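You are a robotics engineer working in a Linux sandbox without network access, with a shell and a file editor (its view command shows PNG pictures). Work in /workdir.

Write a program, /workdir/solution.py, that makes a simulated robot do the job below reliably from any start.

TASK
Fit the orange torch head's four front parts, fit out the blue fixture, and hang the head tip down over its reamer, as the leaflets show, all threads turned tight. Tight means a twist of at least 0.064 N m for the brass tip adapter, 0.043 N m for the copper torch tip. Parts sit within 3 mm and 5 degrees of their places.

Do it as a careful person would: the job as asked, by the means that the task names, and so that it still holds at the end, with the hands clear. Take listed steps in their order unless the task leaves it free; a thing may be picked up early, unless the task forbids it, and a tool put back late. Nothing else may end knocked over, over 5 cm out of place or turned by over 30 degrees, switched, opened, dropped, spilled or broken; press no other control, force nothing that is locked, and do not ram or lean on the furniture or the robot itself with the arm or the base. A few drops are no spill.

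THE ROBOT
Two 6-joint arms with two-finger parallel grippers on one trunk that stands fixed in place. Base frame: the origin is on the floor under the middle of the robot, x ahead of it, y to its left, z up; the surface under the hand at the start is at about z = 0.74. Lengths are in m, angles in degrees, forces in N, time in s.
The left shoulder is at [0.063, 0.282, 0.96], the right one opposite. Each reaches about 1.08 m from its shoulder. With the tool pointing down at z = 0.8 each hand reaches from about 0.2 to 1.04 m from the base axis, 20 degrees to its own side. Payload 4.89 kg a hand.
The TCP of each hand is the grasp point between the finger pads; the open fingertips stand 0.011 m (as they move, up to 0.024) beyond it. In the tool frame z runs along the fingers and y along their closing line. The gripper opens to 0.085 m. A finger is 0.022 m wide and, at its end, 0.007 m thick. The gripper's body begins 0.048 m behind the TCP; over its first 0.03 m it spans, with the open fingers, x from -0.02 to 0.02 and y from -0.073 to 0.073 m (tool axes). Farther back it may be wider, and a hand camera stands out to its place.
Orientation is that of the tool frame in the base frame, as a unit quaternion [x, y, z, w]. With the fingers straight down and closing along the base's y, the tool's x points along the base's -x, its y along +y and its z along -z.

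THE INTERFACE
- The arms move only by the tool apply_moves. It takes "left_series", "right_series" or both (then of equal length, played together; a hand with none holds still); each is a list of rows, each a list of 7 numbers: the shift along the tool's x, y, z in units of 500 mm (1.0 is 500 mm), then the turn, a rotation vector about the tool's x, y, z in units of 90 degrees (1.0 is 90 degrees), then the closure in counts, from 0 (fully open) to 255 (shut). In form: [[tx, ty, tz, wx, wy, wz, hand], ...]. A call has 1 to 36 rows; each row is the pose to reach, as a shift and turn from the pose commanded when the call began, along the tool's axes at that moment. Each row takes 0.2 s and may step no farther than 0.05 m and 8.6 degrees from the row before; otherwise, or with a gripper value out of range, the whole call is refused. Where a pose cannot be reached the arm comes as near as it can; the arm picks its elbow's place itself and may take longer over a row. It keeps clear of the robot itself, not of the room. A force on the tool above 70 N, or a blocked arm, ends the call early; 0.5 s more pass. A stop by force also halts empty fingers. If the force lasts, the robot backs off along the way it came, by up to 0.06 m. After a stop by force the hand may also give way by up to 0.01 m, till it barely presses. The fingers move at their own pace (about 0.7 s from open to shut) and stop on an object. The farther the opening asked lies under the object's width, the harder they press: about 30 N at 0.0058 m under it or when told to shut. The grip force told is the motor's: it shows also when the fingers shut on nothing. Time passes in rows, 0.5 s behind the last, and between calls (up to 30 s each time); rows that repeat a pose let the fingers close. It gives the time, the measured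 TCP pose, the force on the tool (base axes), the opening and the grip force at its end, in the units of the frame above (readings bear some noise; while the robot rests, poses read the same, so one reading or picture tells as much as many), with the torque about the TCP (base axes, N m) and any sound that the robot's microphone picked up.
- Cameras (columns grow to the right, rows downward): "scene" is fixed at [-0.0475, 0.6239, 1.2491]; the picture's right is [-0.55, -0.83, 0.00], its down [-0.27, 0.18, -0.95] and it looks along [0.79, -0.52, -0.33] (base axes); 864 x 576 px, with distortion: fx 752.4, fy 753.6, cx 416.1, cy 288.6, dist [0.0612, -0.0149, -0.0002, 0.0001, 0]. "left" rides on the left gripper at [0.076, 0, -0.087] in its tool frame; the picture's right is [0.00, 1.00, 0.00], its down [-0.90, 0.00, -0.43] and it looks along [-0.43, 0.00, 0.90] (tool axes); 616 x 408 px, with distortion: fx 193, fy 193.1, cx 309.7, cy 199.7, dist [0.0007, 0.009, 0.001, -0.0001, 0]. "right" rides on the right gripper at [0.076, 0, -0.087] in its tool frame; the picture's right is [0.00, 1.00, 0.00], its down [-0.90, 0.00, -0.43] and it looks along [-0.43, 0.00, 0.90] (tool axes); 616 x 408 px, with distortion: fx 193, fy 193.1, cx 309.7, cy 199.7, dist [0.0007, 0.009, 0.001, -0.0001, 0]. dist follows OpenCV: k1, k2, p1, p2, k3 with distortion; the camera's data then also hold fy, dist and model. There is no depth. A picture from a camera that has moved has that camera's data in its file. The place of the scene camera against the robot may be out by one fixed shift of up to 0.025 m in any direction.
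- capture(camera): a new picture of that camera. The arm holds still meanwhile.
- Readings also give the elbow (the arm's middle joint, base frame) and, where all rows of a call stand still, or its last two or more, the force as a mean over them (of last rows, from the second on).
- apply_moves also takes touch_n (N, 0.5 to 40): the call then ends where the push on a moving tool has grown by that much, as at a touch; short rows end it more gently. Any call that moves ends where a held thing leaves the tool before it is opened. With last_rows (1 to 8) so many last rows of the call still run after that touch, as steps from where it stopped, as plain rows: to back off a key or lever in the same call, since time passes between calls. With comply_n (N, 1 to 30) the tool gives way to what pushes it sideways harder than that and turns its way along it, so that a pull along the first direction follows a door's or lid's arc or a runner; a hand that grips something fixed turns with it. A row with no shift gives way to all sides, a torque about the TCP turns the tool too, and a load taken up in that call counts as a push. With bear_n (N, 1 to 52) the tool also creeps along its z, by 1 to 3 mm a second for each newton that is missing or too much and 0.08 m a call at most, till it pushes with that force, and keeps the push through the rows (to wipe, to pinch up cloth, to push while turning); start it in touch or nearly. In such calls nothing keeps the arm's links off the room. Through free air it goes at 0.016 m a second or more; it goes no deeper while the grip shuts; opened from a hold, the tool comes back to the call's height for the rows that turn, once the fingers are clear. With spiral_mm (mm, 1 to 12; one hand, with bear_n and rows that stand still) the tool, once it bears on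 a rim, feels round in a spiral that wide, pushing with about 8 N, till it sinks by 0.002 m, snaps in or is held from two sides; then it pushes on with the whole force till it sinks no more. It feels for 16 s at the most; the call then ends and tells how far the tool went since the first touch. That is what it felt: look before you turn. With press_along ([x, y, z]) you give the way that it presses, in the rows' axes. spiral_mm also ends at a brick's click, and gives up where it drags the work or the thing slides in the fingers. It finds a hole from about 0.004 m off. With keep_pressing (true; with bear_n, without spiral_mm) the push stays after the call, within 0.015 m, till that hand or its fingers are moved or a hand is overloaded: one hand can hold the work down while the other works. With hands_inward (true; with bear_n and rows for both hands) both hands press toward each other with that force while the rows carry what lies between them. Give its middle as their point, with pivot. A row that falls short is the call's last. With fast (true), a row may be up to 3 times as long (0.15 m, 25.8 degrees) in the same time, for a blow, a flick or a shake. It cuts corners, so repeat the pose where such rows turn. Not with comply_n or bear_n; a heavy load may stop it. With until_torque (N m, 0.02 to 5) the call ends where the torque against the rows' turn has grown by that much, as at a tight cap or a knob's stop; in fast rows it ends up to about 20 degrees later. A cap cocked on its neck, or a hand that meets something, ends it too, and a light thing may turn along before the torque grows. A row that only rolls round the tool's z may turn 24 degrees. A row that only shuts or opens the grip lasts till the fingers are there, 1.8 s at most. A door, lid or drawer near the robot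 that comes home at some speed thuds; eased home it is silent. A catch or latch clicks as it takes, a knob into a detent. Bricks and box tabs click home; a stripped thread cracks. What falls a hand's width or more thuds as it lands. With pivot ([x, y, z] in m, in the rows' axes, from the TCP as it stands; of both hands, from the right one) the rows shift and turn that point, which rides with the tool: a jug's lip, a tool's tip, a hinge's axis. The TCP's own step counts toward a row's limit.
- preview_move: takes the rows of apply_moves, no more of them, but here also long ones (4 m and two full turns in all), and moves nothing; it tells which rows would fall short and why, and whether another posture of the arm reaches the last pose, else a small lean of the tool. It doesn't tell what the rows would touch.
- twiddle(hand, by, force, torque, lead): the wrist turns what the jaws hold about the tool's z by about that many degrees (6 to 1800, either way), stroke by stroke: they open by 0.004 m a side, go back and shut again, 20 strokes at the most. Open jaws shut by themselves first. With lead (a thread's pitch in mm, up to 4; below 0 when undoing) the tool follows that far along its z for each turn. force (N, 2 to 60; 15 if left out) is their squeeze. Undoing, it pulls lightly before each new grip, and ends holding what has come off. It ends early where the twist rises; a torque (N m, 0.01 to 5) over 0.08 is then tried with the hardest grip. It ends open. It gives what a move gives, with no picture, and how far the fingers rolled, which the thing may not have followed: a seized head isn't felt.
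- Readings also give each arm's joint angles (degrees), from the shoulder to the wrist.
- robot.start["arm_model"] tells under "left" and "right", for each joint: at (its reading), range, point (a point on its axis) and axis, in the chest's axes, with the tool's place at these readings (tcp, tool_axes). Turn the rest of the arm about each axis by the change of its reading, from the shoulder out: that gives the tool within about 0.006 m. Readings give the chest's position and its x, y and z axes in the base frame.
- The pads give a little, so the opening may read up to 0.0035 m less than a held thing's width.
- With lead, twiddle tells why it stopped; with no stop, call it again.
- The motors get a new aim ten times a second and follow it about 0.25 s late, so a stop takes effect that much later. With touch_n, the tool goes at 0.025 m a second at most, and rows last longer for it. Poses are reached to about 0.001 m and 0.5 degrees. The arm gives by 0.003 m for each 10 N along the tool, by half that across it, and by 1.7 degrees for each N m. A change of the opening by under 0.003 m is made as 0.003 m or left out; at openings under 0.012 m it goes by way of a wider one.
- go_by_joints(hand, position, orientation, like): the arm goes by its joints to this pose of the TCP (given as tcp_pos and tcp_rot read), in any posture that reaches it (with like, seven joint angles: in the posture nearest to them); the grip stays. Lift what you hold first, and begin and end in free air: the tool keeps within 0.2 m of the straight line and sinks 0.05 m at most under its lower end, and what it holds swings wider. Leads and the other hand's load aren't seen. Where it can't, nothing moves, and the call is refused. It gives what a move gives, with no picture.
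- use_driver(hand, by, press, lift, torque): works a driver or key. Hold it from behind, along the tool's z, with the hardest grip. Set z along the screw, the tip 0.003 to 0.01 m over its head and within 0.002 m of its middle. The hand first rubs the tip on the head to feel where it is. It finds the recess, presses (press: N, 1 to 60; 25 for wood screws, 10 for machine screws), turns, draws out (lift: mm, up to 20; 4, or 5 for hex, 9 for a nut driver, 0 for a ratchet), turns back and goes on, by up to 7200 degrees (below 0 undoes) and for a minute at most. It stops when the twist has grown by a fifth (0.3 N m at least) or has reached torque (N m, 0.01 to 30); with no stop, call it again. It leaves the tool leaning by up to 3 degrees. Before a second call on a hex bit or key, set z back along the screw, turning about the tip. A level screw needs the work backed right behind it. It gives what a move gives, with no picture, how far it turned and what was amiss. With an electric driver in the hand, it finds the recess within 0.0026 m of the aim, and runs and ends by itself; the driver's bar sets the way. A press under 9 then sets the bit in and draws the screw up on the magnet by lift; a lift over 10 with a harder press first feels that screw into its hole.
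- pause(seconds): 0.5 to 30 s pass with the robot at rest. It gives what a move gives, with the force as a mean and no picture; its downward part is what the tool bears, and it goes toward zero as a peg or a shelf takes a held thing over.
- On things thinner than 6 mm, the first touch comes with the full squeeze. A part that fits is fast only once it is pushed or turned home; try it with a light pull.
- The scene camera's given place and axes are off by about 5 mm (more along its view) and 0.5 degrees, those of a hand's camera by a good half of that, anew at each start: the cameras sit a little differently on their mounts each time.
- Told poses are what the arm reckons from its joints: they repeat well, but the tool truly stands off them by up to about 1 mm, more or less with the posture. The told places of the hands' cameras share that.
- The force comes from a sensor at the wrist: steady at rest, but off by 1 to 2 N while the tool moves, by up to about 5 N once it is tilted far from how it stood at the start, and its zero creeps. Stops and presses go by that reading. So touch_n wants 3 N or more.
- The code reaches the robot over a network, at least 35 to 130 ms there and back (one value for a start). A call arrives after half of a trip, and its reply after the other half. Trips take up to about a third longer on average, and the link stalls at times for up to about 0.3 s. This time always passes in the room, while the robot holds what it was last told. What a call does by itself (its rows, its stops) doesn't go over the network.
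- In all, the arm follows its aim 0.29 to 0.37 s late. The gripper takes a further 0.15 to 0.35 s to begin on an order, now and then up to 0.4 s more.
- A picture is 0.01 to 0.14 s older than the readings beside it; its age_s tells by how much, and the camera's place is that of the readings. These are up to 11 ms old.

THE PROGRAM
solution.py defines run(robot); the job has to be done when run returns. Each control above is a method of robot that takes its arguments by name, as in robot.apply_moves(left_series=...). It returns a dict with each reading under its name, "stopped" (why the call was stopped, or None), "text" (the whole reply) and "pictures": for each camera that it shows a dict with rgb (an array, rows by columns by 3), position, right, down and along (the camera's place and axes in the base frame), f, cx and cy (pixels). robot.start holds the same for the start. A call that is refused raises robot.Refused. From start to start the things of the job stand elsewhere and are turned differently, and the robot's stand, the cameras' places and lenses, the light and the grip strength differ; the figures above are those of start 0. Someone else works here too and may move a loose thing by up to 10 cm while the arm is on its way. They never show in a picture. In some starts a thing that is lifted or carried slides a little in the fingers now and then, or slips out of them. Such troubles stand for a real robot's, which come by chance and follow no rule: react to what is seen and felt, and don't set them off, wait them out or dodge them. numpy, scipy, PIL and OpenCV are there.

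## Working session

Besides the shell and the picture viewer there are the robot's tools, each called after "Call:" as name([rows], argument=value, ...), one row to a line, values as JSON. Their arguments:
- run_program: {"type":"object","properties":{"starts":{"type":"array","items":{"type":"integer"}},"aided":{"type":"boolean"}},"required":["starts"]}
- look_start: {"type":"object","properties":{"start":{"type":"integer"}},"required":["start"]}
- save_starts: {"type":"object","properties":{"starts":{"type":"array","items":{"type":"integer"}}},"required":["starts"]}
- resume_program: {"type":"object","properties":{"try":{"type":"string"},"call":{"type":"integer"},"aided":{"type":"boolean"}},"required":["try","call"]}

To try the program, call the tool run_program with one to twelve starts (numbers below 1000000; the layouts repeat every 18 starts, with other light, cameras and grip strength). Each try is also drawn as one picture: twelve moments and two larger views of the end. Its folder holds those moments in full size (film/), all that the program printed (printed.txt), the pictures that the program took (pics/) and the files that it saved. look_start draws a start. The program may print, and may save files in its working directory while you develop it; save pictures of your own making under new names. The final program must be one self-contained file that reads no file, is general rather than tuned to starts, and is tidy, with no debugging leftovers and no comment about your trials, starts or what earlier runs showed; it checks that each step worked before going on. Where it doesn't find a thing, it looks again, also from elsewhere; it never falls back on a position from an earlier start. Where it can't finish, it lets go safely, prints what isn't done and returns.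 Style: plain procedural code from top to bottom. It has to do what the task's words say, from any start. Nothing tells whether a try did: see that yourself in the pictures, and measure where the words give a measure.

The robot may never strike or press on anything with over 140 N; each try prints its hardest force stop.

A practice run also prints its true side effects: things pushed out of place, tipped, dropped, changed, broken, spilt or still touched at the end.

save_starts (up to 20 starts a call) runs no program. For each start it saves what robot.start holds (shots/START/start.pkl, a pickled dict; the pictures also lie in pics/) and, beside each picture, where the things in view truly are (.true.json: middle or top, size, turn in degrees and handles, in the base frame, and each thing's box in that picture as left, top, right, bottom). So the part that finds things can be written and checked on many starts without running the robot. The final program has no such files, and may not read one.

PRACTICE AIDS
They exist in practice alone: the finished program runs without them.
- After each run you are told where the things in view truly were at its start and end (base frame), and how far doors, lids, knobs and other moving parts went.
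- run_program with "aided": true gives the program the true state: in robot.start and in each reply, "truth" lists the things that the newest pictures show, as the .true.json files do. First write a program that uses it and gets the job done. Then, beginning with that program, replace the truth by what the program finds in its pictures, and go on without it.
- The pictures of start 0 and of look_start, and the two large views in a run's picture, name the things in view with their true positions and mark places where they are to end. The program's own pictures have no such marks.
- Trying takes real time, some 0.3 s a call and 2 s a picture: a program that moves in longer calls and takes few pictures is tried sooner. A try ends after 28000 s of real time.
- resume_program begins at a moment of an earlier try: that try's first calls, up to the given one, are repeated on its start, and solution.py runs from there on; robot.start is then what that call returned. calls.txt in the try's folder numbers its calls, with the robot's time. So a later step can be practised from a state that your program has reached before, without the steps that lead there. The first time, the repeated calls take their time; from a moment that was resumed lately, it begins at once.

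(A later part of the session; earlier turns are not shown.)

```bash
cd /workdir && cat src/e_*.py src/f_*.py
```

```text
# ---------------------------------------------------------------- finding things

WORKPLACE = (-245, 300, -720, 420)
SURE = 0.45
GONE = 0.13
PASSABLE = {"tip": 0.17, "adapter": 0.2, "reamer": 0.24}


def level_grid(xs, ys, z):
    return np.stack([*np.meshgrid(xs, ys, indexing="ij"), np.full((len(xs), len(ys)), z)], -1)


def guess_fixture(views):
    """Where a plate with its block covers the most blue; returns that pose and the share of blue there."""
    step = 0.005
    xs, ys = np.arange(0.1, 1.2, step), np.arange(-0.9, 0.9, step)
    maps = []
    for *_, top in (PLATE, BLOCK):
        blue, seen = 0.2, 0.4
        for view in views:
            red, green, bluish = np.moveaxis(view["smooth"], -1, 0)
            pixels = project(view, level_grid(xs, ys, TABLE + top * MM))
            free = in_the_open(view, pixels)
            blue = blue + free * sample(((bluish > 1.8 * red + 25) & (bluish > 1.4 * green)).astype(np.float32), pixels)
            seen = seen + free
        maps.append((blue / seen).astype(np.float32))
    around = level_grid(np.arange(-72, 73) * step, np.arange(-72, 73) * step, 0)
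    best, best_share = None, 0.0
    for yaw in np.arange(-90, 90, 2.0):
        x, y, _ = np.moveaxis(around @ turn(UP, yaw) / MM, -1, 0)
        masks = [((x > x0) & (x < x1) & (y > y0) & (y < y1)).astype(np.float32) for x0, x1, y0, y1, _ in (PLATE, BLOCK)]
        shares = sum(cv2.filter2D(blue, -1, mask) for blue, mask in zip(maps, masks)) / np.sum(masks)
        i, j = np.unravel_index(shares.argmax(), shares.shape)
        if shares[i, j] > best_share:
            best, best_share = pose([xs[i], ys[j], TABLE], turn(UP, yaw)), shares[i, j]
    return best, best_share


def find_fixture(views):
    """The fixture's pose, or None if the views do not show it well."""
    guess, _ = guess_fixture(views)
    about = guess @ pose([0, (PLATE[2] + PLATE[3]) * MM, 0], turn(UP, 180))
    frame, share = max((fit_fixture(HANDS[0], views, start, (8, 8, 6, 5, 4, 3, 2, 2), calibrate=False)
                        for start in (guess, about)), key=lambda fit: fit[1])
    return frame if share > 0.35 else None


def add_clues(view):
    """Give a view maps of its edges' directions, of the parts' colours, and of the distances to edges and colours."""
    if "edges" in view:
        return
    free = view["free"] > 0
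    down, across = np.gradient(cv2.GaussianBlur(view["smooth"], (0, 0), 0.6), axis=(0, 1))
    power = (across ** 2 + down ** 2).mean(2)
    edges = np.dstack([(across ** 2 - down ** 2).mean(2), (2 * across * down).mean(2)]) / (power[..., None] + 16)
    view["edges"] = np.dstack([edges, np.ones_like(power)])
    tints = -np.diff(np.log(view["smooth"] + 10), axis=2)
    tints -= arms[view["hand"]].setdefault("cast", np.median(tints[free], 0))
    hue = np.degrees(np.arctan2(tints[..., 1], tints[..., 0]))
    vivid = np.clip(np.linalg.norm(tints, axis=2) / 0.14 - 0.9, 0, 1)
    light = view["smooth"].max(2)
    dark = np.clip(3.6 - 5 * light / np.percentile(light[free], 60), 0, 1) * (1 - 0.7 * vivid)
    shades = [dark] + [vivid * np.clip(2.2 - abs(hue - own) / 10, 0, 1) for own in HUES.values()]
    view["colours"] = np.dstack([np.ones_like(dark), *shades]).astype(np.float32)
    view["marked"] = [power > 14] + [shade > 0.5 for shade in shades]


def unexplained(view, solids):
    """A copy of the view in which the pixels that these solids account for are left out."""
    add_clues(view)
    free, camera = view["free"].copy(), camera_of(view)
    for frame, half in solids:
        ring = (circle((0, 0, 0), half[0] / MM + 1, 16) if len(half) == 2 else polygon(oblong((0, 0, 0), *half[:2] / MM), 30))
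        points = into_base(frame, np.vstack([ring[:, :3] + side * half[-1] * UP for side in (-1, 0, 1)]))
        points = points[into_frame(camera, points)[:, 2] > 0.01]
        if len(points):
            cv2.fillConvexPoly(free, cv2.convexHull(np.round(project(view, points)).astype(np.int32)), 0)
    distances = [cv2.distanceTransform(1 - marked * free, cv2.DIST_L2, 3) for marked in view["marked"]]
    return dict(view, free=free, distances=distances,
                edges=view["edges"] * free[..., None], colours=view["colours"] * free[..., None])


def edge_match(view, frame, edges, shifts):
    """For each shift of a model: the sum of the picture's edges along the model's own, and how many are in sight."""
    _, normals = edge_pixels(view, frame, edges)
    points = into_base(frame, edges[:, :3]).astype(np.float32) + shifts[:, None].astype(np.float32)
    clues = sample(view["edges"], project(view, points))
    across, down = normals.T
    return np.array([clues[..., 0] @ (across ** 2 - down ** 2) + clues[..., 1] @ (2 * across * down), clues[..., 2].sum(1)])


def best_leaflet(views, frames, shifts):
    found = []
    for frame in frames:
        total, seen = sum(edge_match(view, frame, LEAFLET_EDGES, shifts) for view in views)
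        scores = total / (seen + 20)
        found.append((scores.max(), shifted(frame, shifts[scores.argmax()])))
    return max(found, key=lambda one: one[0])


def find_leaflets(views):
    """The poses of the two leaflets' stands behind the fixture."""
    views = [unexplained(view, fixture_solids(world["fixture"])) for view in views]
    blurred = [dict(view, edges=cv2.GaussianBlur(view["edges"], (0, 0), 1.5)) for view in views]
    wide = level_grid(np.arange(-0.14, 0.15, 0.008), np.arange(-0.05, 0.05, 0.01), 0).reshape(-1, 3)
    near = level_grid(np.arange(-0.008, 0.009, 0.002), np.arange(-0.008, 0.009, 0.002), 0).reshape(-1, 3)
    found = []
    for y in np.arange(-0.8, 0.6, 0.1):
        _, frame = best_leaflet(blurred, [world["fixture"] @ pose([0.22, y, 0], turn(UP, yaw)) for yaw in range(-36, 37, 3)], wide)
        found.append(best_leaflet(views, [frame @ pose(axes=turn(UP, yaw)) for yaw in np.arange(-2, 2.1, 0.5)], near))
    found.sort(key=lambda one: -one[0])
    first = found[0][1]
    return [first, next(frame for _, frame in found if np.linalg.norm(frame[:3, 3] - first[:3, 3]) > 0.38)]


def likeness(views, kind, frame, shifts=np.zeros((1, 3))):
    """For each shift of a part's pose, how well the views show its outline and its colours there, up to 1."""
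    edge, seen, colour, coloured = np.zeros(len(shifts)), 12.0, 0.3, 0.3
    skin, numbers = skin_of(kind)
    for view in views:
        eye = into_frame(frame, camera_of(view)[:3, 3])
        edges = outline(kind, eye)
        total, count = edge_match(view, frame, edges[::1 + (len(shifts) > 1) * len(edges) // 70], shifts)
        edge, seen = edge + total, seen + count
        if numbers.any():
            shown = np.flatnonzero(unshaded(kind, skin, eye) & (numbers > 0))
            shown = shown[::1 + len(shown) // 16]
            tints = sample(view["colours"], project(view, into_base(frame, skin[shown] * [0.7, 0.7, 1]) + shifts[:, None]))
            colour, coloured = colour + tints[:, np.arange(len(shown)), numbers[shown]].sum(1), coloured + tints[..., 0].sum(1)
    return edge / seen * (0.2 + 0.8 * np.minimum(colour / coloured / 0.7, 1))


def views_of(views, kind, frame, count):
    """The views that show most of the part from nearest."""
    points = into_base(frame, skin_of(kind)[0][::3])
    merits = [np.mean(in_the_open(view, project(view, points))) ** 2 / np.linalg.norm(camera_of(view)[:3, 3] - points.mean(0))
              for view in views]
    return [views[k] for k in np.argsort(merits)[::-1][:count] if merits[k] > 0.3]


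def plausible(views, kind, height, points):
    """Which points look, in most views, as if the part's axis passed through them at this height of the part."""
    _, _, radius, _, colour, _ = next(section for section in SECTIONS[kind] if section[1] > height)
    agree, seen = np.zeros((2, len(points)))
    for view in views if len(points) else ():
        pixels = project(view, points)
        local = into_frame(camera_of(view), points)
        weights = in_the_open(view, pixels) / np.sum(local ** 2, 1) ** 2
        apart = sample(view["distances"][colour_number(colour)], pixels) * local[:, 2] / view["lens"][0, 0]
        agree += weights * (apart < radius * MM * (0.5 if colour_number(colour) else 1))
        seen += weights
    return agree > 0.55 * seen + 10


def attitudes(kind, fallen):
    """The ways that a part can rest on a level surface, as frames with the part's first mark over the origin."""
    period = {"spatter cup": 180}.get(kind, 1)
    if fallen:
        yaws = np.arange(0, 360, np.clip(0.6 / length_of(kind), 4, 15))
        turns = [turn(UP, yaw) @ turn(EX, tilt) @ turn(UP, spin)
                 for yaw in yaws for tilt in LYING_TILTS.get(kind, [90]) for spin in range(0, period, 90)]
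        turns += [turn(UP, spin) @ turn(EX, 180) for spin in range(0, period, 6) if kind not in ("head", "torch", "tip", "adapter", "diffuser")]
    else:
        turns = [turn(UP, spin) for spin in range(0, period, 6)]
    return [pose([*-axes[:2, 2] * MARKS[kind][0] * MM, -np.min(rims_of(kind)[:, :3] @ axes[2])], axes) for axes in turns]


def search(views, kind, spots, fallen, solids):
    """The likeliest poses of a part that rests on one of the spots, clear of the solids."""
    first, *others = MARKS[kind]
    found, hopeful = [], {}
    for frame in attitudes(kind, fallen):
        level = round(into_base(frame, first * MM * UP)[2], 3)
        if level not in hopeful:
            hopeful[level] = spots[plausible(views, kind, first, spots + level * UP)]
        left = hopeful[level]
        for height in others:
            left = left[plausible(views, kind, height, left + into_base(frame, height * MM * UP))]
        for solid in solids if len(left) else ():
            left = left[distance_to(solid, left + middle_of(kind, frame)) > 0.002]
        tiles = np.floor(left[:, :2] / 0.05) @ [1000, 1]
        for tile in np.unique(tiles):
            group = left[tiles == tile]
            there = shifted(frame, group.mean(0))
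            scores = likeness(views_of(views, kind, there, 3), kind, there, group - group.mean(0))
            found.append((scores.max(), shifted(frame, group[scores.argmax()])))
    return [frame for _, frame in sorted(found, key=lambda one: -one[0])]


def resting_fit(views, kind, frame, slack=0.002):
    """Fit a part that keeps resting as it does; returns its pose and its likeness."""
    near = views_of(views, kind, frame, 4)
    swivel = 0.25 if tilt_of(frame) < 20 and kind in THREADS else min(0.2, 2 * slack / length_of(kind))
    frame, _ = fit_part(near, kind, frame, [slack, slack, 0.0004, 0, 0, swivel])
    return frame, likeness(near, kind, frame)[0]


def spots_in(area):
    """A fine grid on the table and on the fixture's level faces; the area is given in the fixture's frame."""
    spots = level_grid(np.arange(max(area[0], WORKPLACE[0]), area[1], 2.5), np.arange(area[2], area[3], 2.5), 0.0).reshape(-1, 3)
    x, y, _ = spots.T
    for x0, x1, y0, y1, top in (PLATE, BLOCK, TRAY):
        spots[(x > x0) & (x < x1) & (y > y0) & (y < y1), 2] = top
    return into_base(world["fixture"], spots * MM)


def area_round(point, reach):
    x, y, _ = into_frame(world["fixture"], point) / MM
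    return x - reach, x + reach, y - reach, y + reach


def sightings(views, part, area, thorough=False):
    """The likeliest poses of a part in an area, well apart from each other, each with its likeness."""
    kind, spots = part["kind"], spots_in(area)
    others, fixture = world["leaflets"] + part_solids(part), fixture_solids(world["fixture"])
    views = [unexplained(view, others) for view in views]
    found = []
    if kind in SOCKETS:
        found.append(resting_fit(views, kind, world["fixture"] @ pose(np.array(SOCKETS[kind]) * MM), 0.0007))
    views = [unexplained(view, fixture[3:] if thorough else fixture) for view in views]
    for fallen in (False, True):
        if max([0] + [score for _, score in found]) < SURE:
            found += [resting_fit(views, kind, frame) for frame in search(views, kind, spots, fallen, others + fixture)[:6 + 8 * thorough]]
    distinct = []
    for frame, score in sorted(found, key=lambda one: -one[1] - 0.03 * (tilt_of(one[0]) < 20)):
        if all(math.dist(middle_of(kind, frame), middle_of(kind, kept)) > 0.025 for kept, _ in distinct):
            distinct.append((frame, score))
    return distinct


def tip_turned_right(views, frame):
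    """A lying tip's pose, end for end if the width of the copper along it fits better that way."""
    heights, across = np.arange(-5, 34.1, 0.25), np.arange(-8, 8.1, 0.25)
    knots = np.array([(z, radius * (1 + 0.015 * flats)) for z0, z1, r0, r1, _, flats in SECTIONS["tip"]
                      for z, radius in ((z0, r0), (z1, r1))])
    profile = np.float32(ndimage.gaussian_filter1d(np.interp(heights[10:-10], *knots.T, 0, 0), 3))
    votes = np.zeros(2)
    for view in views:
        sideways = unit(np.cross(frame[:3, 2], camera_of(view)[:3, 3] - frame[:3, 3]))
        points = frame[:3, 3] + (heights[:, None, None] * frame[:3, 2] + across[:, None] * sideways) * MM
        widths = np.float32((np.log(sample(view["smooth"], project(view, points)) + 10) @ [1, 0, -1]).sum(1))
        votes += [1 / (1.003 - cv2.matchTemplate(widths, model, cv2.TM_CCOEFF_NORMED).max()) for model in (profile, profile[::-1])]
    return frame if votes[0] > votes[1] else frame @ pose(UP * length_of("tip"), turn(EY, 180))


def head_spun_right(views, frame):
    """The head's pose, spun so that the corners of its foot lie under the bright screws of its red ring."""
    angles = np.radians(np.arange(0, 360, 0.5))
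    spokes = np.c_[np.cos(angles), np.sin(angles), 0 * angles]
    points = (27.5 * spokes + np.arange(21, 25.1, 0.5)[:, None, None] * UP) * MM
    total = 0
    for view in views:
        pixels = project(view, into_base(frame, points))
        red, green, _ = np.moveaxis(sample(view["smooth"], pixels) + 5, -1, 0)
        facing = np.sum(spokes * unit(into_frame(frame, camera_of(view)[:3, 3]) - points), -1)
        total += np.sum(np.clip(3 * green / red - 1.5, 0, 1) * np.clip(facing - 0.45, 0, 1) * in_the_open(view, pixels) * np.exp(6j * angles))
    return spun(frame, np.degrees(np.angle(total)) / 6)


# ---------------------------------------------------------------- looking round

STATIONS = [(-120, -300), (-120, -550), (130, -550), (130, -300), (-120, 30), (-120, 270), (130, 270), (130, 30)]
EASIEST_FIRST = ["head", "spatter cup", "flask", "rest", "nozzle", "reserve", "spray cup", "reamer", "diffuser", "adapter", "tip"]


def look(robot, hand):
    return make_view(hand, robot.capture(camera=hand)["pictures"][hand])


def viewpoint(hand, spot, distance, yaw, pitch):
    """A free pose, as near to the wanted one as may be, from which the hand's camera sees the spot."""
    changes = [(farther, swerve, lean) for farther in (0, 0.03, 0.06, 0.1, 0.15, 0.2, 0.3)
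               for swerve in (0, 25, -25, 50, -50) for lean in (0, 15, -15, 30, -30, 45)]
    solids = obstacles()
    for farther, swerve, lean in sorted(changes, key=lambda c: c[0] / 0.03 + abs(c[1]) / 25 + abs(c[2]) / 15):
        away = distance + farther
        tool = pose(spot, tool_axes(yaw + swerve, pitch + lean)) @ pose([0.18 * away, 0, -away] - arms[hand]["mount"][:3, 3])
        if gaps_at(hand, tool, travelling_balls(hand), solids).min() > 0.02:
            return tool
    return None


def look_at(robot, spot, distance, yaw=0, pitch=0, hand=None):
    """Go and take a picture of a spot; the list is empty if the hand cannot get there."""
    hand = hand or HANDS[int(spot[1] < -0.05)]
    tool = viewpoint(hand, spot, distance, yaw, pitch)
    if tool is None or find_way(hand, tool_pose(hand), tool, obstacles()) is None:
        return []
    travel(robot, hand, tool, 0.014)
    return [look(robot, hand)]


def look_round(robot, spot, distance, pitch=10):
    return [view for yaw in (-100, 0, 100) for view in look_at(robot, spot, distance, yaw, pitch)]


def look_over(robot, places, distance, yaw=0, pitch=0):
    """Pictures of places on the table, given in mm in the fixture's frame."""
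    return [view for place in places
            for view in look_at(robot, into_base(world["fixture"], np.r_[place, 0] * MM), distance, yaw, pitch)]


def table_solid(top):
    return world["fixture"] @ pose([0.1, 0, top - 0.2]), np.array([0.36, 1.0, 0.2])


def locate_fixture(robot):
    """Find the fixture and the leaflets from high above; returns the pictures taken."""
    world["fixture"] = pose([0.5, 0, TABLE])
    world["furniture"] = [table_solid(0.27)]
    views = [make_view(hand, robot.start["pictures"][hand]) for hand in HANDS]
    for hand in HANDS:
        shift_by(robot, hand, UP * max(0, parking_pose(hand)[2, 3] - tool_pose(hand)[2, 3]), 0.04)
    frame = find_fixture(views)
    for place in ((100, 50), (100, -200), (-50, 250), (300, 0)):
        if frame is None:
            views += look_over(robot, [place], 0.42)
            frame = find_fixture(views)
    if frame is None:
        raise Trouble("the blue fixture is nowhere to be seen")
    world["fixture"] = frame
    world["furniture"] = [table_solid(0.27)]
    views += look_over(robot, [(50, 200), (50, -50), (50, -300), (50, -520)], 0.42, pitch=10)
    world["leaflets"] = [solid for frame in find_leaflets(views) for solid in leaflet_solids(frame)]
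    return views


def calibrate(robot, hand):
    """Learn from the fixture how the hand's camera truly sits; returns the fixture's pose as this hand has it, and the pictures."""
    spot = into_base(world["fixture"], [0, -0.12 if hand == "left" else -0.17, 0.02])
    views = []
    for stations in (((100, -10), (0, 10), (-100, -10)), ((-50, -20), (50, -20), (140, 0))):
        views += [view for yaw, pitch in stations for view in look_at(robot, spot, 0.25, yaw, pitch, hand)]
        arms[hand]["correction"] = np.eye(4)
        frame, share = fit_fixture(hand, views, world["fixture"], (8, 8, 6, 5, 4, 3, 2, 1.5, 1.5, 1.5))
        if share > 0.5:
            break
    return frame, views


def survey(robot):
    """Find the fixture, the leaflets and all parts that are in sight."""
    views = locate_fixture(robot)
    bare = [unexplained(view, world["leaflets"]) for view in views]
    tall = [world["fixture"] @ pose(UP * PLATE[4] * MM)] + search(bare, "head", spots_in(WORKPLACE)[::3], False, [])[:1]
    world["furniture"] = [table_solid(0.125)] + world["leaflets"] + [solid for frame in tall for solid in solids_of("head", frame)]
    views += look_over(robot, STATIONS[:4], 0.26)
    right_frame, right_views = calibrate(robot, "right")
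    world["fixture"], left_views = calibrate(robot, "left")
    middle = np.array(STUD) * MM
    arms["right"]["offset"] = into_base(world["fixture"], middle) - into_base(right_frame, middle)
    views += right_views + left_views + look_over(robot, STATIONS[4:], 0.26)
    world["furniture"] = [table_solid(0)] + world["leaflets"] + fixture_solids(world["fixture"])
    doubtful = []
    for part in sorted(world["parts"], key=lambda part: EASIEST_FIRST.index(part["kind"])):
        found = sightings(views, part, WORKPLACE)
        if found and found[0][1] > 0.12:
            part["frame"] = found[0][0]
        if not (found and found[0][1] > SURE and tilt_of(found[0][0]) < 20):
            doubtful.append((part, found))
    for part, found in doubtful:
        inspect(robot, part, found)


def inspect(robot, part, found):
    """Look closely at the places where a part may be, till it is there; tells whether it was."""
    kind = part["kind"]
    for frame in [frame for frame, score in found[:3] if score > 0.08]:
        part["frame"] = frame
        views = look_round(robot, middle_of(kind, frame), 0.13 + 0.5 * length_of(kind))
        for frame, score in sightings(views, part, area_round(middle_of(kind, frame), 35), thorough=True)[:1]:
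            if score > PASSABLE.get(kind, 0.3):
                part["frame"] = tip_turned_right(views, frame) if kind == "tip" and tilt_of(frame) > 45 else frame
                return True
    part["frame"] = None
    return False


def find_again(robot, part):
    """Search for a part round where it last was, then all over the table, twice."""
    if part["last"] is not None:
        spot = np.r_[part["last"][:2], TABLE]
        if inspect(robot, part, sightings(look_round(robot, spot, 0.25, 0), part, area_round(spot, 140), thorough=True)):
            return
    for yaw in (0, 90):
        views = look_over(robot, STATIONS, 0.26, yaw) + look_over(robot, [(0, 130), (0, -130), (0, -400)], 0.26, -90)
        if inspect(robot, part, sightings(views, part, WORKPLACE, thorough=yaw > 0)):
            return
    raise Lost("the %s is nowhere to be seen" % part["kind"])
```

```bash
cd /workdir && cat src/g_*.py src/h_*.py
```

```text
# ---------------------------------------------------------------- choosing grasps

# Where the pads take a part: height on its axis and width there, in mm.
GRIPS = {"head": (76, 52), "torch": (78, 52), "adapter": (18, 12), "diffuser": (13, 20), "tip": (18.5, 10),
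         "nozzle": (36, 27), "reserve": (36, 27), "reamer": (32, 13), "rest": (103, 52), "spray cup": (20, 34),
         "flask": (55, 38), "spatter cup": (26, 50)}
SIDE_GRIPS = {**GRIPS, "reamer": (19, 25)}
# How far the tool may lean from a part's axis when it takes the part to its seat, and when it sets it down on the table.
SEATING_LEANS = {"head": (45, 55, 38), "torch": (-90, -75, -105, -60)}
STANDING_LEANS = (0, -20, 20, -30, 30, -45, 45, -60, 60, -75, -90)
LAYING_LEANS = (-90, 90, -120, 120, -140, 140)
# After how many degrees of spin a part's shape repeats.
PERIODS = {"head": 60, "spatter cup": 180}
HOVER = 0.03
LEEWAY = 0.012


def grasp_on(kind, frame, lean, spin):
    """The tool's pose and the part's width for a grasp that leans from the part's axis and keeps the fingers off the ground."""
    height, width = np.array((SIDE_GRIPS if lean else GRIPS)[kind]) * MM
    if kind == "spatter cup":
        width -= 2 * CUP_STRETCH * MM * round(np.sin(np.radians(spin)) ** 2)
    fingers = finger_balls(width)
    tool = pose(UP * height, tool_axes(spin, lean)) @ pose(UP * (max(0.008, width / 4) - fingertip(width)))
    tool = frame @ shifted(tool, UP * max(0, 0.0035 - lowest(tool, fingers)))
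    if 30 < tilt_of(frame) < 150:
        upward = unit(UP - frame[2, 2] * frame[:3, 2])
        tool = shifted(tool, upward * max(0, lowest(frame, hull_of(kind)) + 0.002 - lowest(tool, fingers)) / upward[2])
    return tool, width


def grasps_on(kind, frame, leans):
    """All grasps with these leans, each as lean, tool pose and width."""
    for lean in leans:
        if 30 < tilt_of(frame) < 150:
            spins = [np.degrees(np.arctan2(frame[2, 1], frame[2, 0])) + 180 * (lean > 0)]
        else:
            spins = range(0, 360, 90 if kind == "spatter cup" else 15)
        for spin in spins:
            tool, width = grasp_on(kind, frame, lean, spin)
            if tool[2, 2] < 0.3 and gaps(placed(tool, body_balls(width)), solids_of(kind, frame)).min() > -0.002:
                yield lean, tool, width


def backed(tool, distance):
    return tool @ pose(-UP * distance)


def standoff(kind, grip):
    """How far the tool has to draw back along its fingers to be well clear of a part."""
    return max(0.05, 0.05 - into_base(grip, UP * length_of(kind))[2] if grip[2, 2] < -0.85 else 0.03 + GRIPS[kind][1] * MM)


def awkwardness(hand, part, frame, grip, widths, way_up):
    """How cramped and how far out it is for the hand at a grasp, behind it and above it; infinite if it cannot be there."""
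    tool, way_back, solids = frame @ inverse(grip), standoff(part["kind"], grip), obstacles(part)
    least = ROOMY
    for there in (tool, backed(tool, way_back), shifted(tool, UP * way_up), backed(tool, way_back / 2), shifted(tool, UP * way_up / 3)):
        least = np.minimum(least, gaps_at(hand, there, hand_balls(*widths), solids))
        if least.min() < 0.001:
            return np.inf
    joints = joints_for(hand, tool)
    stretch = math.dist(backed(tool, arms[hand]["tool_length"])[:3, 3], arms[hand]["points"][1])
    return (np.sum(np.maximum(0.012 / least - 1, 0)) + 8 * max(0, stretch - 0.65) + abs(joints[5]) / 180
            + abs(abs(joints[4]) - 90) / 90)


def best_goal(part, grasp, frames, way_up):
    """Which of these poses of a held part suits the hand best; None if none will do."""
    widths = grasp["width"], grasp["width"] + LEEWAY
    costs = [awkwardness(grasp["hand"], part, frame, grasp["grip"], widths, way_up) for frame in frames]
    return frames[int(np.argmin(costs))] if min(costs, default=np.inf) < np.inf else None


def seat_of(part):
    return world["fixture"] @ pose(part["seat"], turn(EX, 180 * (part["kind"] == "torch")))


def seat_goal(part, grasp):
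    """The pose in which a held part is best put on its seat."""
    frames = [spun(seat_of(part), spin) for spin in range(0, 360, PERIODS.get(part["kind"], 15))]
    return best_goal(part, grasp, frames, part["depth"] + HOVER)


def free_spots(part):
    """The most open places on the table that both hands reach well."""
    spots = into_base(world["fixture"], level_grid(np.arange(-190, 200, 15), np.arange(-600, 350, 15), 0).reshape(-1, 3) * MM)
    room = np.min([distance_to(solid, spots + UP * height) for solid in obstacles(part)[1:] for height in (0.01, 0.06)], 0)
    merits = np.minimum(room, 0.09) - 0.12 * np.linalg.norm(spots[:, :2] - [0.55, 0], axis=1) - (room < 0.04)
    chosen = []
    for _ in range(5):
        chosen.append(spots[merits.argmax()])
        merits[np.linalg.norm(spots - chosen[-1], axis=1) < 0.08] = -np.inf
    return chosen


def table_frames(kind, grip, pitch, spot):
    """The poses of a held part that rests on a spot of the table while the tool leans by pitch."""
    frames = [pose(axes=tool_axes(yaw, pitch) @ grip[:3, :3]) for yaw in range(0, 360, 20)]
    return [shifted(frame, spot - np.r_[middle_of(kind, frame)[:2], lowest(frame, hull_of(kind))]) for frame in frames]


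def table_goal(part, grasp, standing):
    """Where to set a held part down: upright, or else lying with its top toward the robot; None if there is no such place."""
    kind, grip = part["kind"], grasp["grip"]
    lean = np.degrees(np.arctan2(-grip[0, 2], -grip[2, 2]))
    pitch = lean if standing else lean - np.sign(lean) * LYING_TILTS.get(kind, [90])[0]
    for spot in free_spots(part):
        frames = [frame for frame in table_frames(kind, grip, pitch, spot) if (standing or frame[0, 2] < -0.3)
                  and gaps(placed(frame, hull_of(kind)), obstacles(part)[1:]).min() > 0.015]
        goal = best_goal(part, grasp, frames, 0.04)
        if goal is not None:
            return goal
    return None


def choose_grasp(part):
    """How to take a part: so that it can go to its seat if possible, else so that it can be stood up, or at least laid, elsewhere."""
    kind, frame = part["kind"], part["frame"]
    for purpose, leans in (("seat", SEATING_LEANS.get(kind, (0,))), ("stand", STANDING_LEANS), ("lay", LAYING_LEANS)):
        grasps = []
        for lean, tool, width in grasps_on(kind, frame, leans):
            grip = inverse(tool) @ frame
            for hand in HANDS:
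                cost, room = min((awkwardness(hand, part, frame, grip, (width, width + room), 0.04) + 0.03 / room, room)
                                 for room in (0.02, 0.012, 0.007))
                cost += (lean ** 2 + angle_between(tool[:3, 2], -UP) ** 2) / 1500 + 0.3 * (hand == "right")
                if cost < np.inf:
                    grasps.append({"cost": cost, "hand": hand, "grip": grip, "width": width, "room": room, "purpose": purpose})
        for grasp in sorted(grasps, key=lambda grasp: grasp["cost"]):
            if (seat_goal(part, grasp) if purpose == "seat" else table_goal(part, grasp, purpose == "stand")) is not None:
                return grasp
    raise Trouble("no hand can take hold of it")


# ---------------------------------------------------------------- handling

def lose(part, place):
    part.update(frame=None, last=place, seated=False, fast=False)


def holds(hand):
    return abs(latest[hand + "_width"] - arms[hand]["load"]["width"]) < 0.0045


def held_frame(hand):
    return tool_pose(hand) @ arms[hand]["load"]["grip"]


def lower_end(kind, frame):
    return into_base(frame, UP * length_of(kind) * (frame[2, 2] < 0))


def touching(robot, hand, way, push):
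    """Follow a way till the tool meets something; tells whether it did."""
    stopped = follow(robot, hand, way, touch_n=push)["stopped"]
    if stopped and "as was asked" not in stopped:
        raise Trouble(stopped)
    return bool(stopped)


def lower(robot, hand, distance, push):
    """Go slowly straight down; tells whether the tool met something."""
    legs = max(1, int(np.ceil(distance / 0.028)))
    return any(touching(robot, hand, straight(tool_pose(hand), shifted(tool_pose(hand), -UP * distance / legs), 0.0008), push)
               for _ in range(legs))


def centre(robot, hand, point, spot):
    """Bring a point that rides on the tool over a spot, keeping its height."""
    for gain in (0.9, 0.6, 0.6):
        miss = (spot - into_base(tool_pose(hand), point)) * [1, 1, 0]
        if np.linalg.norm(miss) < 0.0005 or touching(robot, hand, [shifted(tool_pose(hand), gain * miss)], 8):
            break


def close_in(robot, hand, tool):
    """Bring the open fingers along their own line to a grasp."""
    ahead = backed(tool, max(0, -into_frame(tool, tool_pose(hand)[:3, 3])[2] - 0.02))
    pass_along(robot, hand, straight(tool_pose(hand), ahead, 0.01))
    centre(robot, hand, np.zeros(3), ahead[:3, 3])
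    touching(robot, hand, straight(ahead, tool, 0.004), 6)
    if math.dist(tool_pose(hand)[:3, 3], tool[:3, 3]) > 0.003:
        pass_along(robot, hand, straight(tool_pose(hand), backed(ahead, 0.02), 0.02))
        raise Trouble("the fingers met something")


def check_neighbours(view, part):
    """Forget the places of loose parts that a picture ought to show but does not."""
    eye = camera_of(view)[:3, 3]
    for one in world["parts"]:
        if one is not part and one["frame"] is not None and not one["seated"]:
            points = into_base(one["frame"], skin_of(one["kind"])[0])
            if math.dist(points.mean(0), eye) < 0.3 and blocked(eye, points, obstacles(one)).mean() < 0.3:
                rest = unexplained(view, part_solids(one))
                if in_the_open(rest, project(rest, points)).mean() > 0.9 and resting_fit([rest], one["kind"], one["frame"])[1] < GONE:
                    lose(one, points.mean(0))


def pick_up(robot, part):
    """Take a part with the hand and the grasp that suit it best."""
    kind = part["kind"]
    part.update(choose_grasp(part))
    hand, tool = part["hand"], part["frame"] @ inverse(part["grip"])
    before = backed(tool, standoff(kind, part["grip"]))
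    travel(robot, hand, before, part["width"] + part["room"])
    view = look(robot, hand)
    frame, score = resting_fit([unexplained(view, part_solids(part))], kind, part["frame"], 0.0025)
    check_neighbours(view, part)
    if kind == "spatter cup" or tilt_of(frame) > 30:
        tool = frame @ inverse(part["grip"])
    else:
        tool = shifted(tool, (frame - part["frame"])[:3, 3])
    lose(part, middle_of(kind, frame))
    if score < 0.8 * PASSABLE.get(kind, 0.3):
        raise Trouble("it is no longer where it was")
    close_in(robot, hand, tool)
    set_opening(robot, hand, 0)
    arms[hand]["load"] = part
    if not holds(hand):
        arms[hand]["load"] = None
        set_opening(robot, hand, part["width"] + part["room"])
        pass_along(robot, hand, straight(tool_pose(hand), before, 0.02))
        raise Trouble("the fingers did not close on it")
    grip = inverse(tool_pose(hand)) @ frame
    middle, axis = middle_of(kind, grip) * [1, 0, 1], unit(grip[:3, 2] * [1, 0, 1])
    part["grip"] = pose(middle - axis * length_of(kind) / 2, turn(np.cross(grip[:3, 2], axis), 57.3) @ grip[:3, :3])
    shift_by(robot, hand, UP * 0.035, 0.007)


def check_grip(view, part):
    """See how the part sits in the fingers, whether as it was taken or slid."""
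    kind, hand = part["kind"], part["hand"]
    tool, frame = tool_pose(hand), held_frame(hand)
    if not holds(hand):
        raise Trouble("it has left the fingers")
    across = unit(np.cross(tool[:3, 1], frame[:3, 2]))
    pivot = pose(into_base(frame, UP * GRIPS[kind][0] * MM), np.c_[across, np.cross(frame[:3, 2], across), frame[:3, 2]])
    swivel = 0.3 * (kind in THREADS)
    if kind == "head":
        frame = head_spun_right([view], frame)
    taken, share = fit_part([view], kind, frame, [0.0008, 0.0004, 0.0004, 0.004, 0.008, swivel], pivot=pivot)
    slid, slid_share = fit_part([view], kind, frame, [0.003, 0.0004, 0.005, 0.004, 0.12, swivel], pivot=pivot)
    frame = slid if slid_share > share + 0.07 else taken
    part["grip"] = inverse(tool) @ (head_spun_right([view], frame) if kind == "head" else frame)


def let_go(robot, part):
    hand = part["hand"]
    part["frame"], arms[hand]["load"] = held_frame(hand), None
    set_opening(robot, hand, part["width"] + LEEWAY)
    shift_by(robot, hand, -tool_pose(hand)[:3, 2] * standoff(part["kind"], part["grip"]), 0.012)


def set_down(robot, part):
    """Put a held part on a free spot of the table, upright if that can be done."""
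    kind, hand = part["kind"], part["hand"]
    goals = (table_goal(part, part, standing) for standing in (True, False))
    goal = next((goal for goal in goals if goal is not None), None)
    if goal is None:
        raise Trouble("there is no free spot for it")
    travel(robot, hand, shifted(goal, UP * HOVER) @ inverse(part["grip"]))
    check_grip(look(robot, hand), part)
    tool = spun(goal, np.degrees(difference(goal, held_frame(hand))[5])) @ inverse(part["grip"])
    touching(robot, hand, straight(tool_pose(hand), shifted(tool, UP * 0.005), 0.003, 3), 5)
    lower(robot, hand, 0.012, 3)
    let_go(robot, part)
    part["frame"] = shifted(goal, (part["frame"] - goal)[:3, 3] * [1, 1, 0])


def part_of_kind(kind):
    return next(part for part in world["parts"] if part["kind"] == kind)


def seat_in_view(view, part):
    """Where the picture shows the middle of a held part's seat."""
    held = solids_of(part["kind"], held_frame(part["hand"]))
    if part["kind"] not in GUIDES:
        frame, _ = fit_fixture(part["hand"], [view], world["fixture"], (3, 2, 1.5, 1.5), held + part_solids(), calibrate=False)
        return into_base(frame, part["seat"])
    guide = part_of_kind(GUIDES[part["kind"]])
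    top = UP * length_of(guide["kind"])
    frame, _ = fit_part([view], guide["kind"], guide["frame"], [0.0015, 0.0015, 0.0002, 0.006, 0.006, 0.3 * (guide["kind"] in THREADS)],
                        held + obstacles(guide), pose(into_base(guide["frame"], top)))
    return np.r_[into_base(frame, top)[:2], seat_of(part)[2, 3]]


def feel_in(robot, part, seat):
    """Lower a held part onto its seat; where it lands on the rim, lift it and try right beside."""
    kind, hand = part["kind"], part["hand"]
    end, aim = into_frame(seat @ inverse(part["grip"]), lower_end(kind, seat)), lower_end(kind, seat)
    pass_along(robot, hand, straight(tool_pose(hand), shifted(seat, UP * (part["depth"] + 0.005)) @ inverse(part["grip"]), 0.008, 3))
    pattern = level_grid(np.arange(-6, 6.1, 0.25), np.arange(-6, 6.1, 0.25), 0).reshape(-1, 3)
    pattern = pattern[np.argsort(np.linalg.norm(pattern, axis=1))] * part["step"]
    spots, ledge = aim + pattern, part["depth"]
    for _ in range(24):
        centre(robot, hand, end, spots[0])
        lower(robot, hand, into_base(tool_pose(hand), end)[2] - aim[2] + 0.005, 6)
        reached = into_base(tool_pose(hand), end)
        if reached[2] - aim[2] < part["home"]:
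            return
        if reached[2] - aim[2] < ledge - 0.004:
            spots, ledge = reached + pattern, reached[2] - aim[2]
        for tried, apart in ((spots[0], 0.5), (reached, 0.9)):
            spots = spots[np.linalg.norm((spots - tried)[:, :2], axis=1) > apart * part["step"]]
        shift_by(robot, hand, UP * 0.003)
    raise Trouble("it would not go onto its seat")


def put_on_seat(robot, part):
    kind, hand = part["kind"], part["hand"]
    seat = seat_goal(part, part)
    if seat is None:
        raise Trouble("the hand cannot get to its seat")
    travel(robot, hand, shifted(seat, UP * (part["depth"] + HOVER)) @ inverse(part["grip"]))
    view = look(robot, hand)
    check_grip(view, part)
    spin = np.degrees(difference(seat, held_frame(hand))[5])
    seat = pose(seat_in_view(view, part), spun(seat, spin - wrapped(spin, PERIODS.get(kind, 1e-6)))[:3, :3])
    part["yaw"] = angle_about(UP, -EX, tool_pose(hand)[:3, 0] * [1, 1, 0])
    if kind in THREADS and tilt_of(part["grip"]) < 176:
        raise Trouble("it sits askew in the fingers")
    world["clicked"] = False
    feel_in(robot, part, seat)
    part["seated"] = True
    if kind in THREADS:
        note(robot.twiddle(hand=hand, by=300, force=20, torque=THREADS[kind], lead=PITCH))
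    let_go(robot, part)


def check_seat(robot, part):
    """Look whether a part sits on its seat, and where exactly."""
    kind, view = part["kind"], look(robot, part["hand"])
    frame, share = fit_part([view], kind, part["frame"], [0.001, 0.001, 0.0005, 0.01, 0.01, 0.3 * (kind in THREADS)], obstacles(part))
    if share < 0.25:
        lose(part, middle_of(kind, frame))
        raise Trouble("it is not on its seat")
    part["frame"] = frame


def above(part, height, width):
    """The tool's pose with the fingertips at a height on a seated part's axis."""
    return pose(into_base(part["frame"], UP * height) + UP * fingertip(width), tool_axes(part["yaw"]))


def screw_tight(robot, part):
    kind, hand = part["kind"], part["hand"]
    tool = above(part, GRIPS[kind][0] * MM - 0.008, part["width"])
    travel(robot, hand, backed(tool, 0.05), part["width"] + LEEWAY)
    close_in(robot, hand, tool)
    for _ in range(4):
        stopped = note(robot.twiddle(hand=hand, by=900, force=20, torque=THREADS[kind], lead=PITCH))["stopped"]
        if stopped:
            break
    set_opening(robot, hand, part["width"] + LEEWAY)
    shift_by(robot, hand, UP * 0.05, 0.012)
    if "torque asked" not in (stopped or ""):
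        raise Trouble("its thread did not come tight")


def press_home(robot, part):
    """Push a seated part down with the fingertips till it clicks."""
    kind, hand = part["kind"], part["hand"]
    tool = above(part, length_of(kind), CLICKS[kind])
    travel(robot, hand, backed(tool, 0.016), CLICKS[kind])
    centre(robot, hand, UP * fingertip(CLICKS[kind]), tool[:3, 3])
    if lower(robot, hand, 0.028, 4):
        for push in (22, 32):
            if not world["clicked"]:
                follow(robot, hand, [tool_pose(hand)] * 10, bear_n=push)
    proud = tool_pose(hand)[2, 3] - fingertip(CLICKS[kind]) - length_of(kind) - seat_of(part)[2, 3]
    shift_by(robot, hand, UP * 0.055, 0.012)
    if abs(proud) > (0.004 if world["clicked"] else 0.002):
        raise Trouble("it did not click home")


def fit(robot, part):
    """Do what is still to be done for one part."""
    if not part["seated"]:
        for one in world["parts"]:
            if one["frame"] is None and (one is part or one["last"] is not None):
                find_again(robot, one)
        pick_up(robot, part)
        if part["purpose"] == "seat":
            put_on_seat(robot, part)
        else:
            set_down(robot, part)
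            return
    if part["kind"] in THREADS or part["kind"] in CLICKS:
        travel(robot, part["hand"], above(part, length_of(part["kind"]) + HOVER, part["width"]))
        check_seat(robot, part)
        (screw_tight if part["kind"] in THREADS else press_home)(robot, part)
        part["frame"][2, 3] = seat_of(part)[2, 3]
    check_seat(robot, part)
    part["fast"] = True


def free_hands(robot):
    """After trouble: set down what is still held, and note what has been dropped."""
    for hand in HANDS:
        part = arms[hand]["load"]
        if part is not None:
            note(robot.pause(seconds=1.0))
            if holds(hand):
                shift_by(robot, hand, UP * (part["depth"] + 0.02), 0.008)
                set_down(robot, part)
            else:
                lose(part, held_frame(hand)[:3, 3])
                arms[hand]["load"] = None


def keep_trying(robot, part):
    for _ in range(10):
        try:
            free_hands(robot)
            fit(robot, part)
        except Lost:
            raise
        except (Trouble, robot.Refused) as trouble:
            print("%s: %s" % (part["kind"], trouble))
        if part["fast"]:
            return
    raise Trouble("the %s could not be fitted" % part["kind"])


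# ---------------------------------------------------------------- the job

def prepare(robot):
    latest.update(robot.start)
    learn_arms(robot.start)
    for hand in HANDS:
        arms[hand]["parked"] = parked_solids(hand)
    steps = [{"kind": kind, "seat": np.array(seat) * MM, "depth": depth * MM, "home": home * MM, "step": step * MM,
              "frame": None, "last": None, "seated": False, "fast": False} for kind, seat, depth, home, step in JOB]
    world.update(steps=steps, parts=steps[:-1], leaflets=[], clicked=False)


def do_steps(robot):
    for part in world["steps"]:
        if part["kind"] == "torch":
            part["frame"] = world["steps"][0]["frame"]
            world["parts"] = world["steps"][5:]
        if part["kind"] == "head" and part["frame"] is not None and math.dist(part["frame"][:3, 3], seat_of(part)[:3, 3]) < 0.004:
            part.update(seated=True, fast=True)
        if not part["fast"]:
            keep_trying(robot, part)


def run(robot):
    prepare(robot)
    try:
        survey(robot)
        do_steps(robot)
    except (Trouble, robot.Refused) as trouble:
        print("Stopped:", trouble)
    try:
        free_hands(robot)
        for hand in HANDS:
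            park(robot, hand)
    except (Trouble, robot.Refused) as trouble:
        print("The hands could not be cleared:", trouble)
    left = [part["kind"] for part in world["steps"] if not part["fast"]]
    print("Not done: " + ", ".join(left) if left else "All done.")
```

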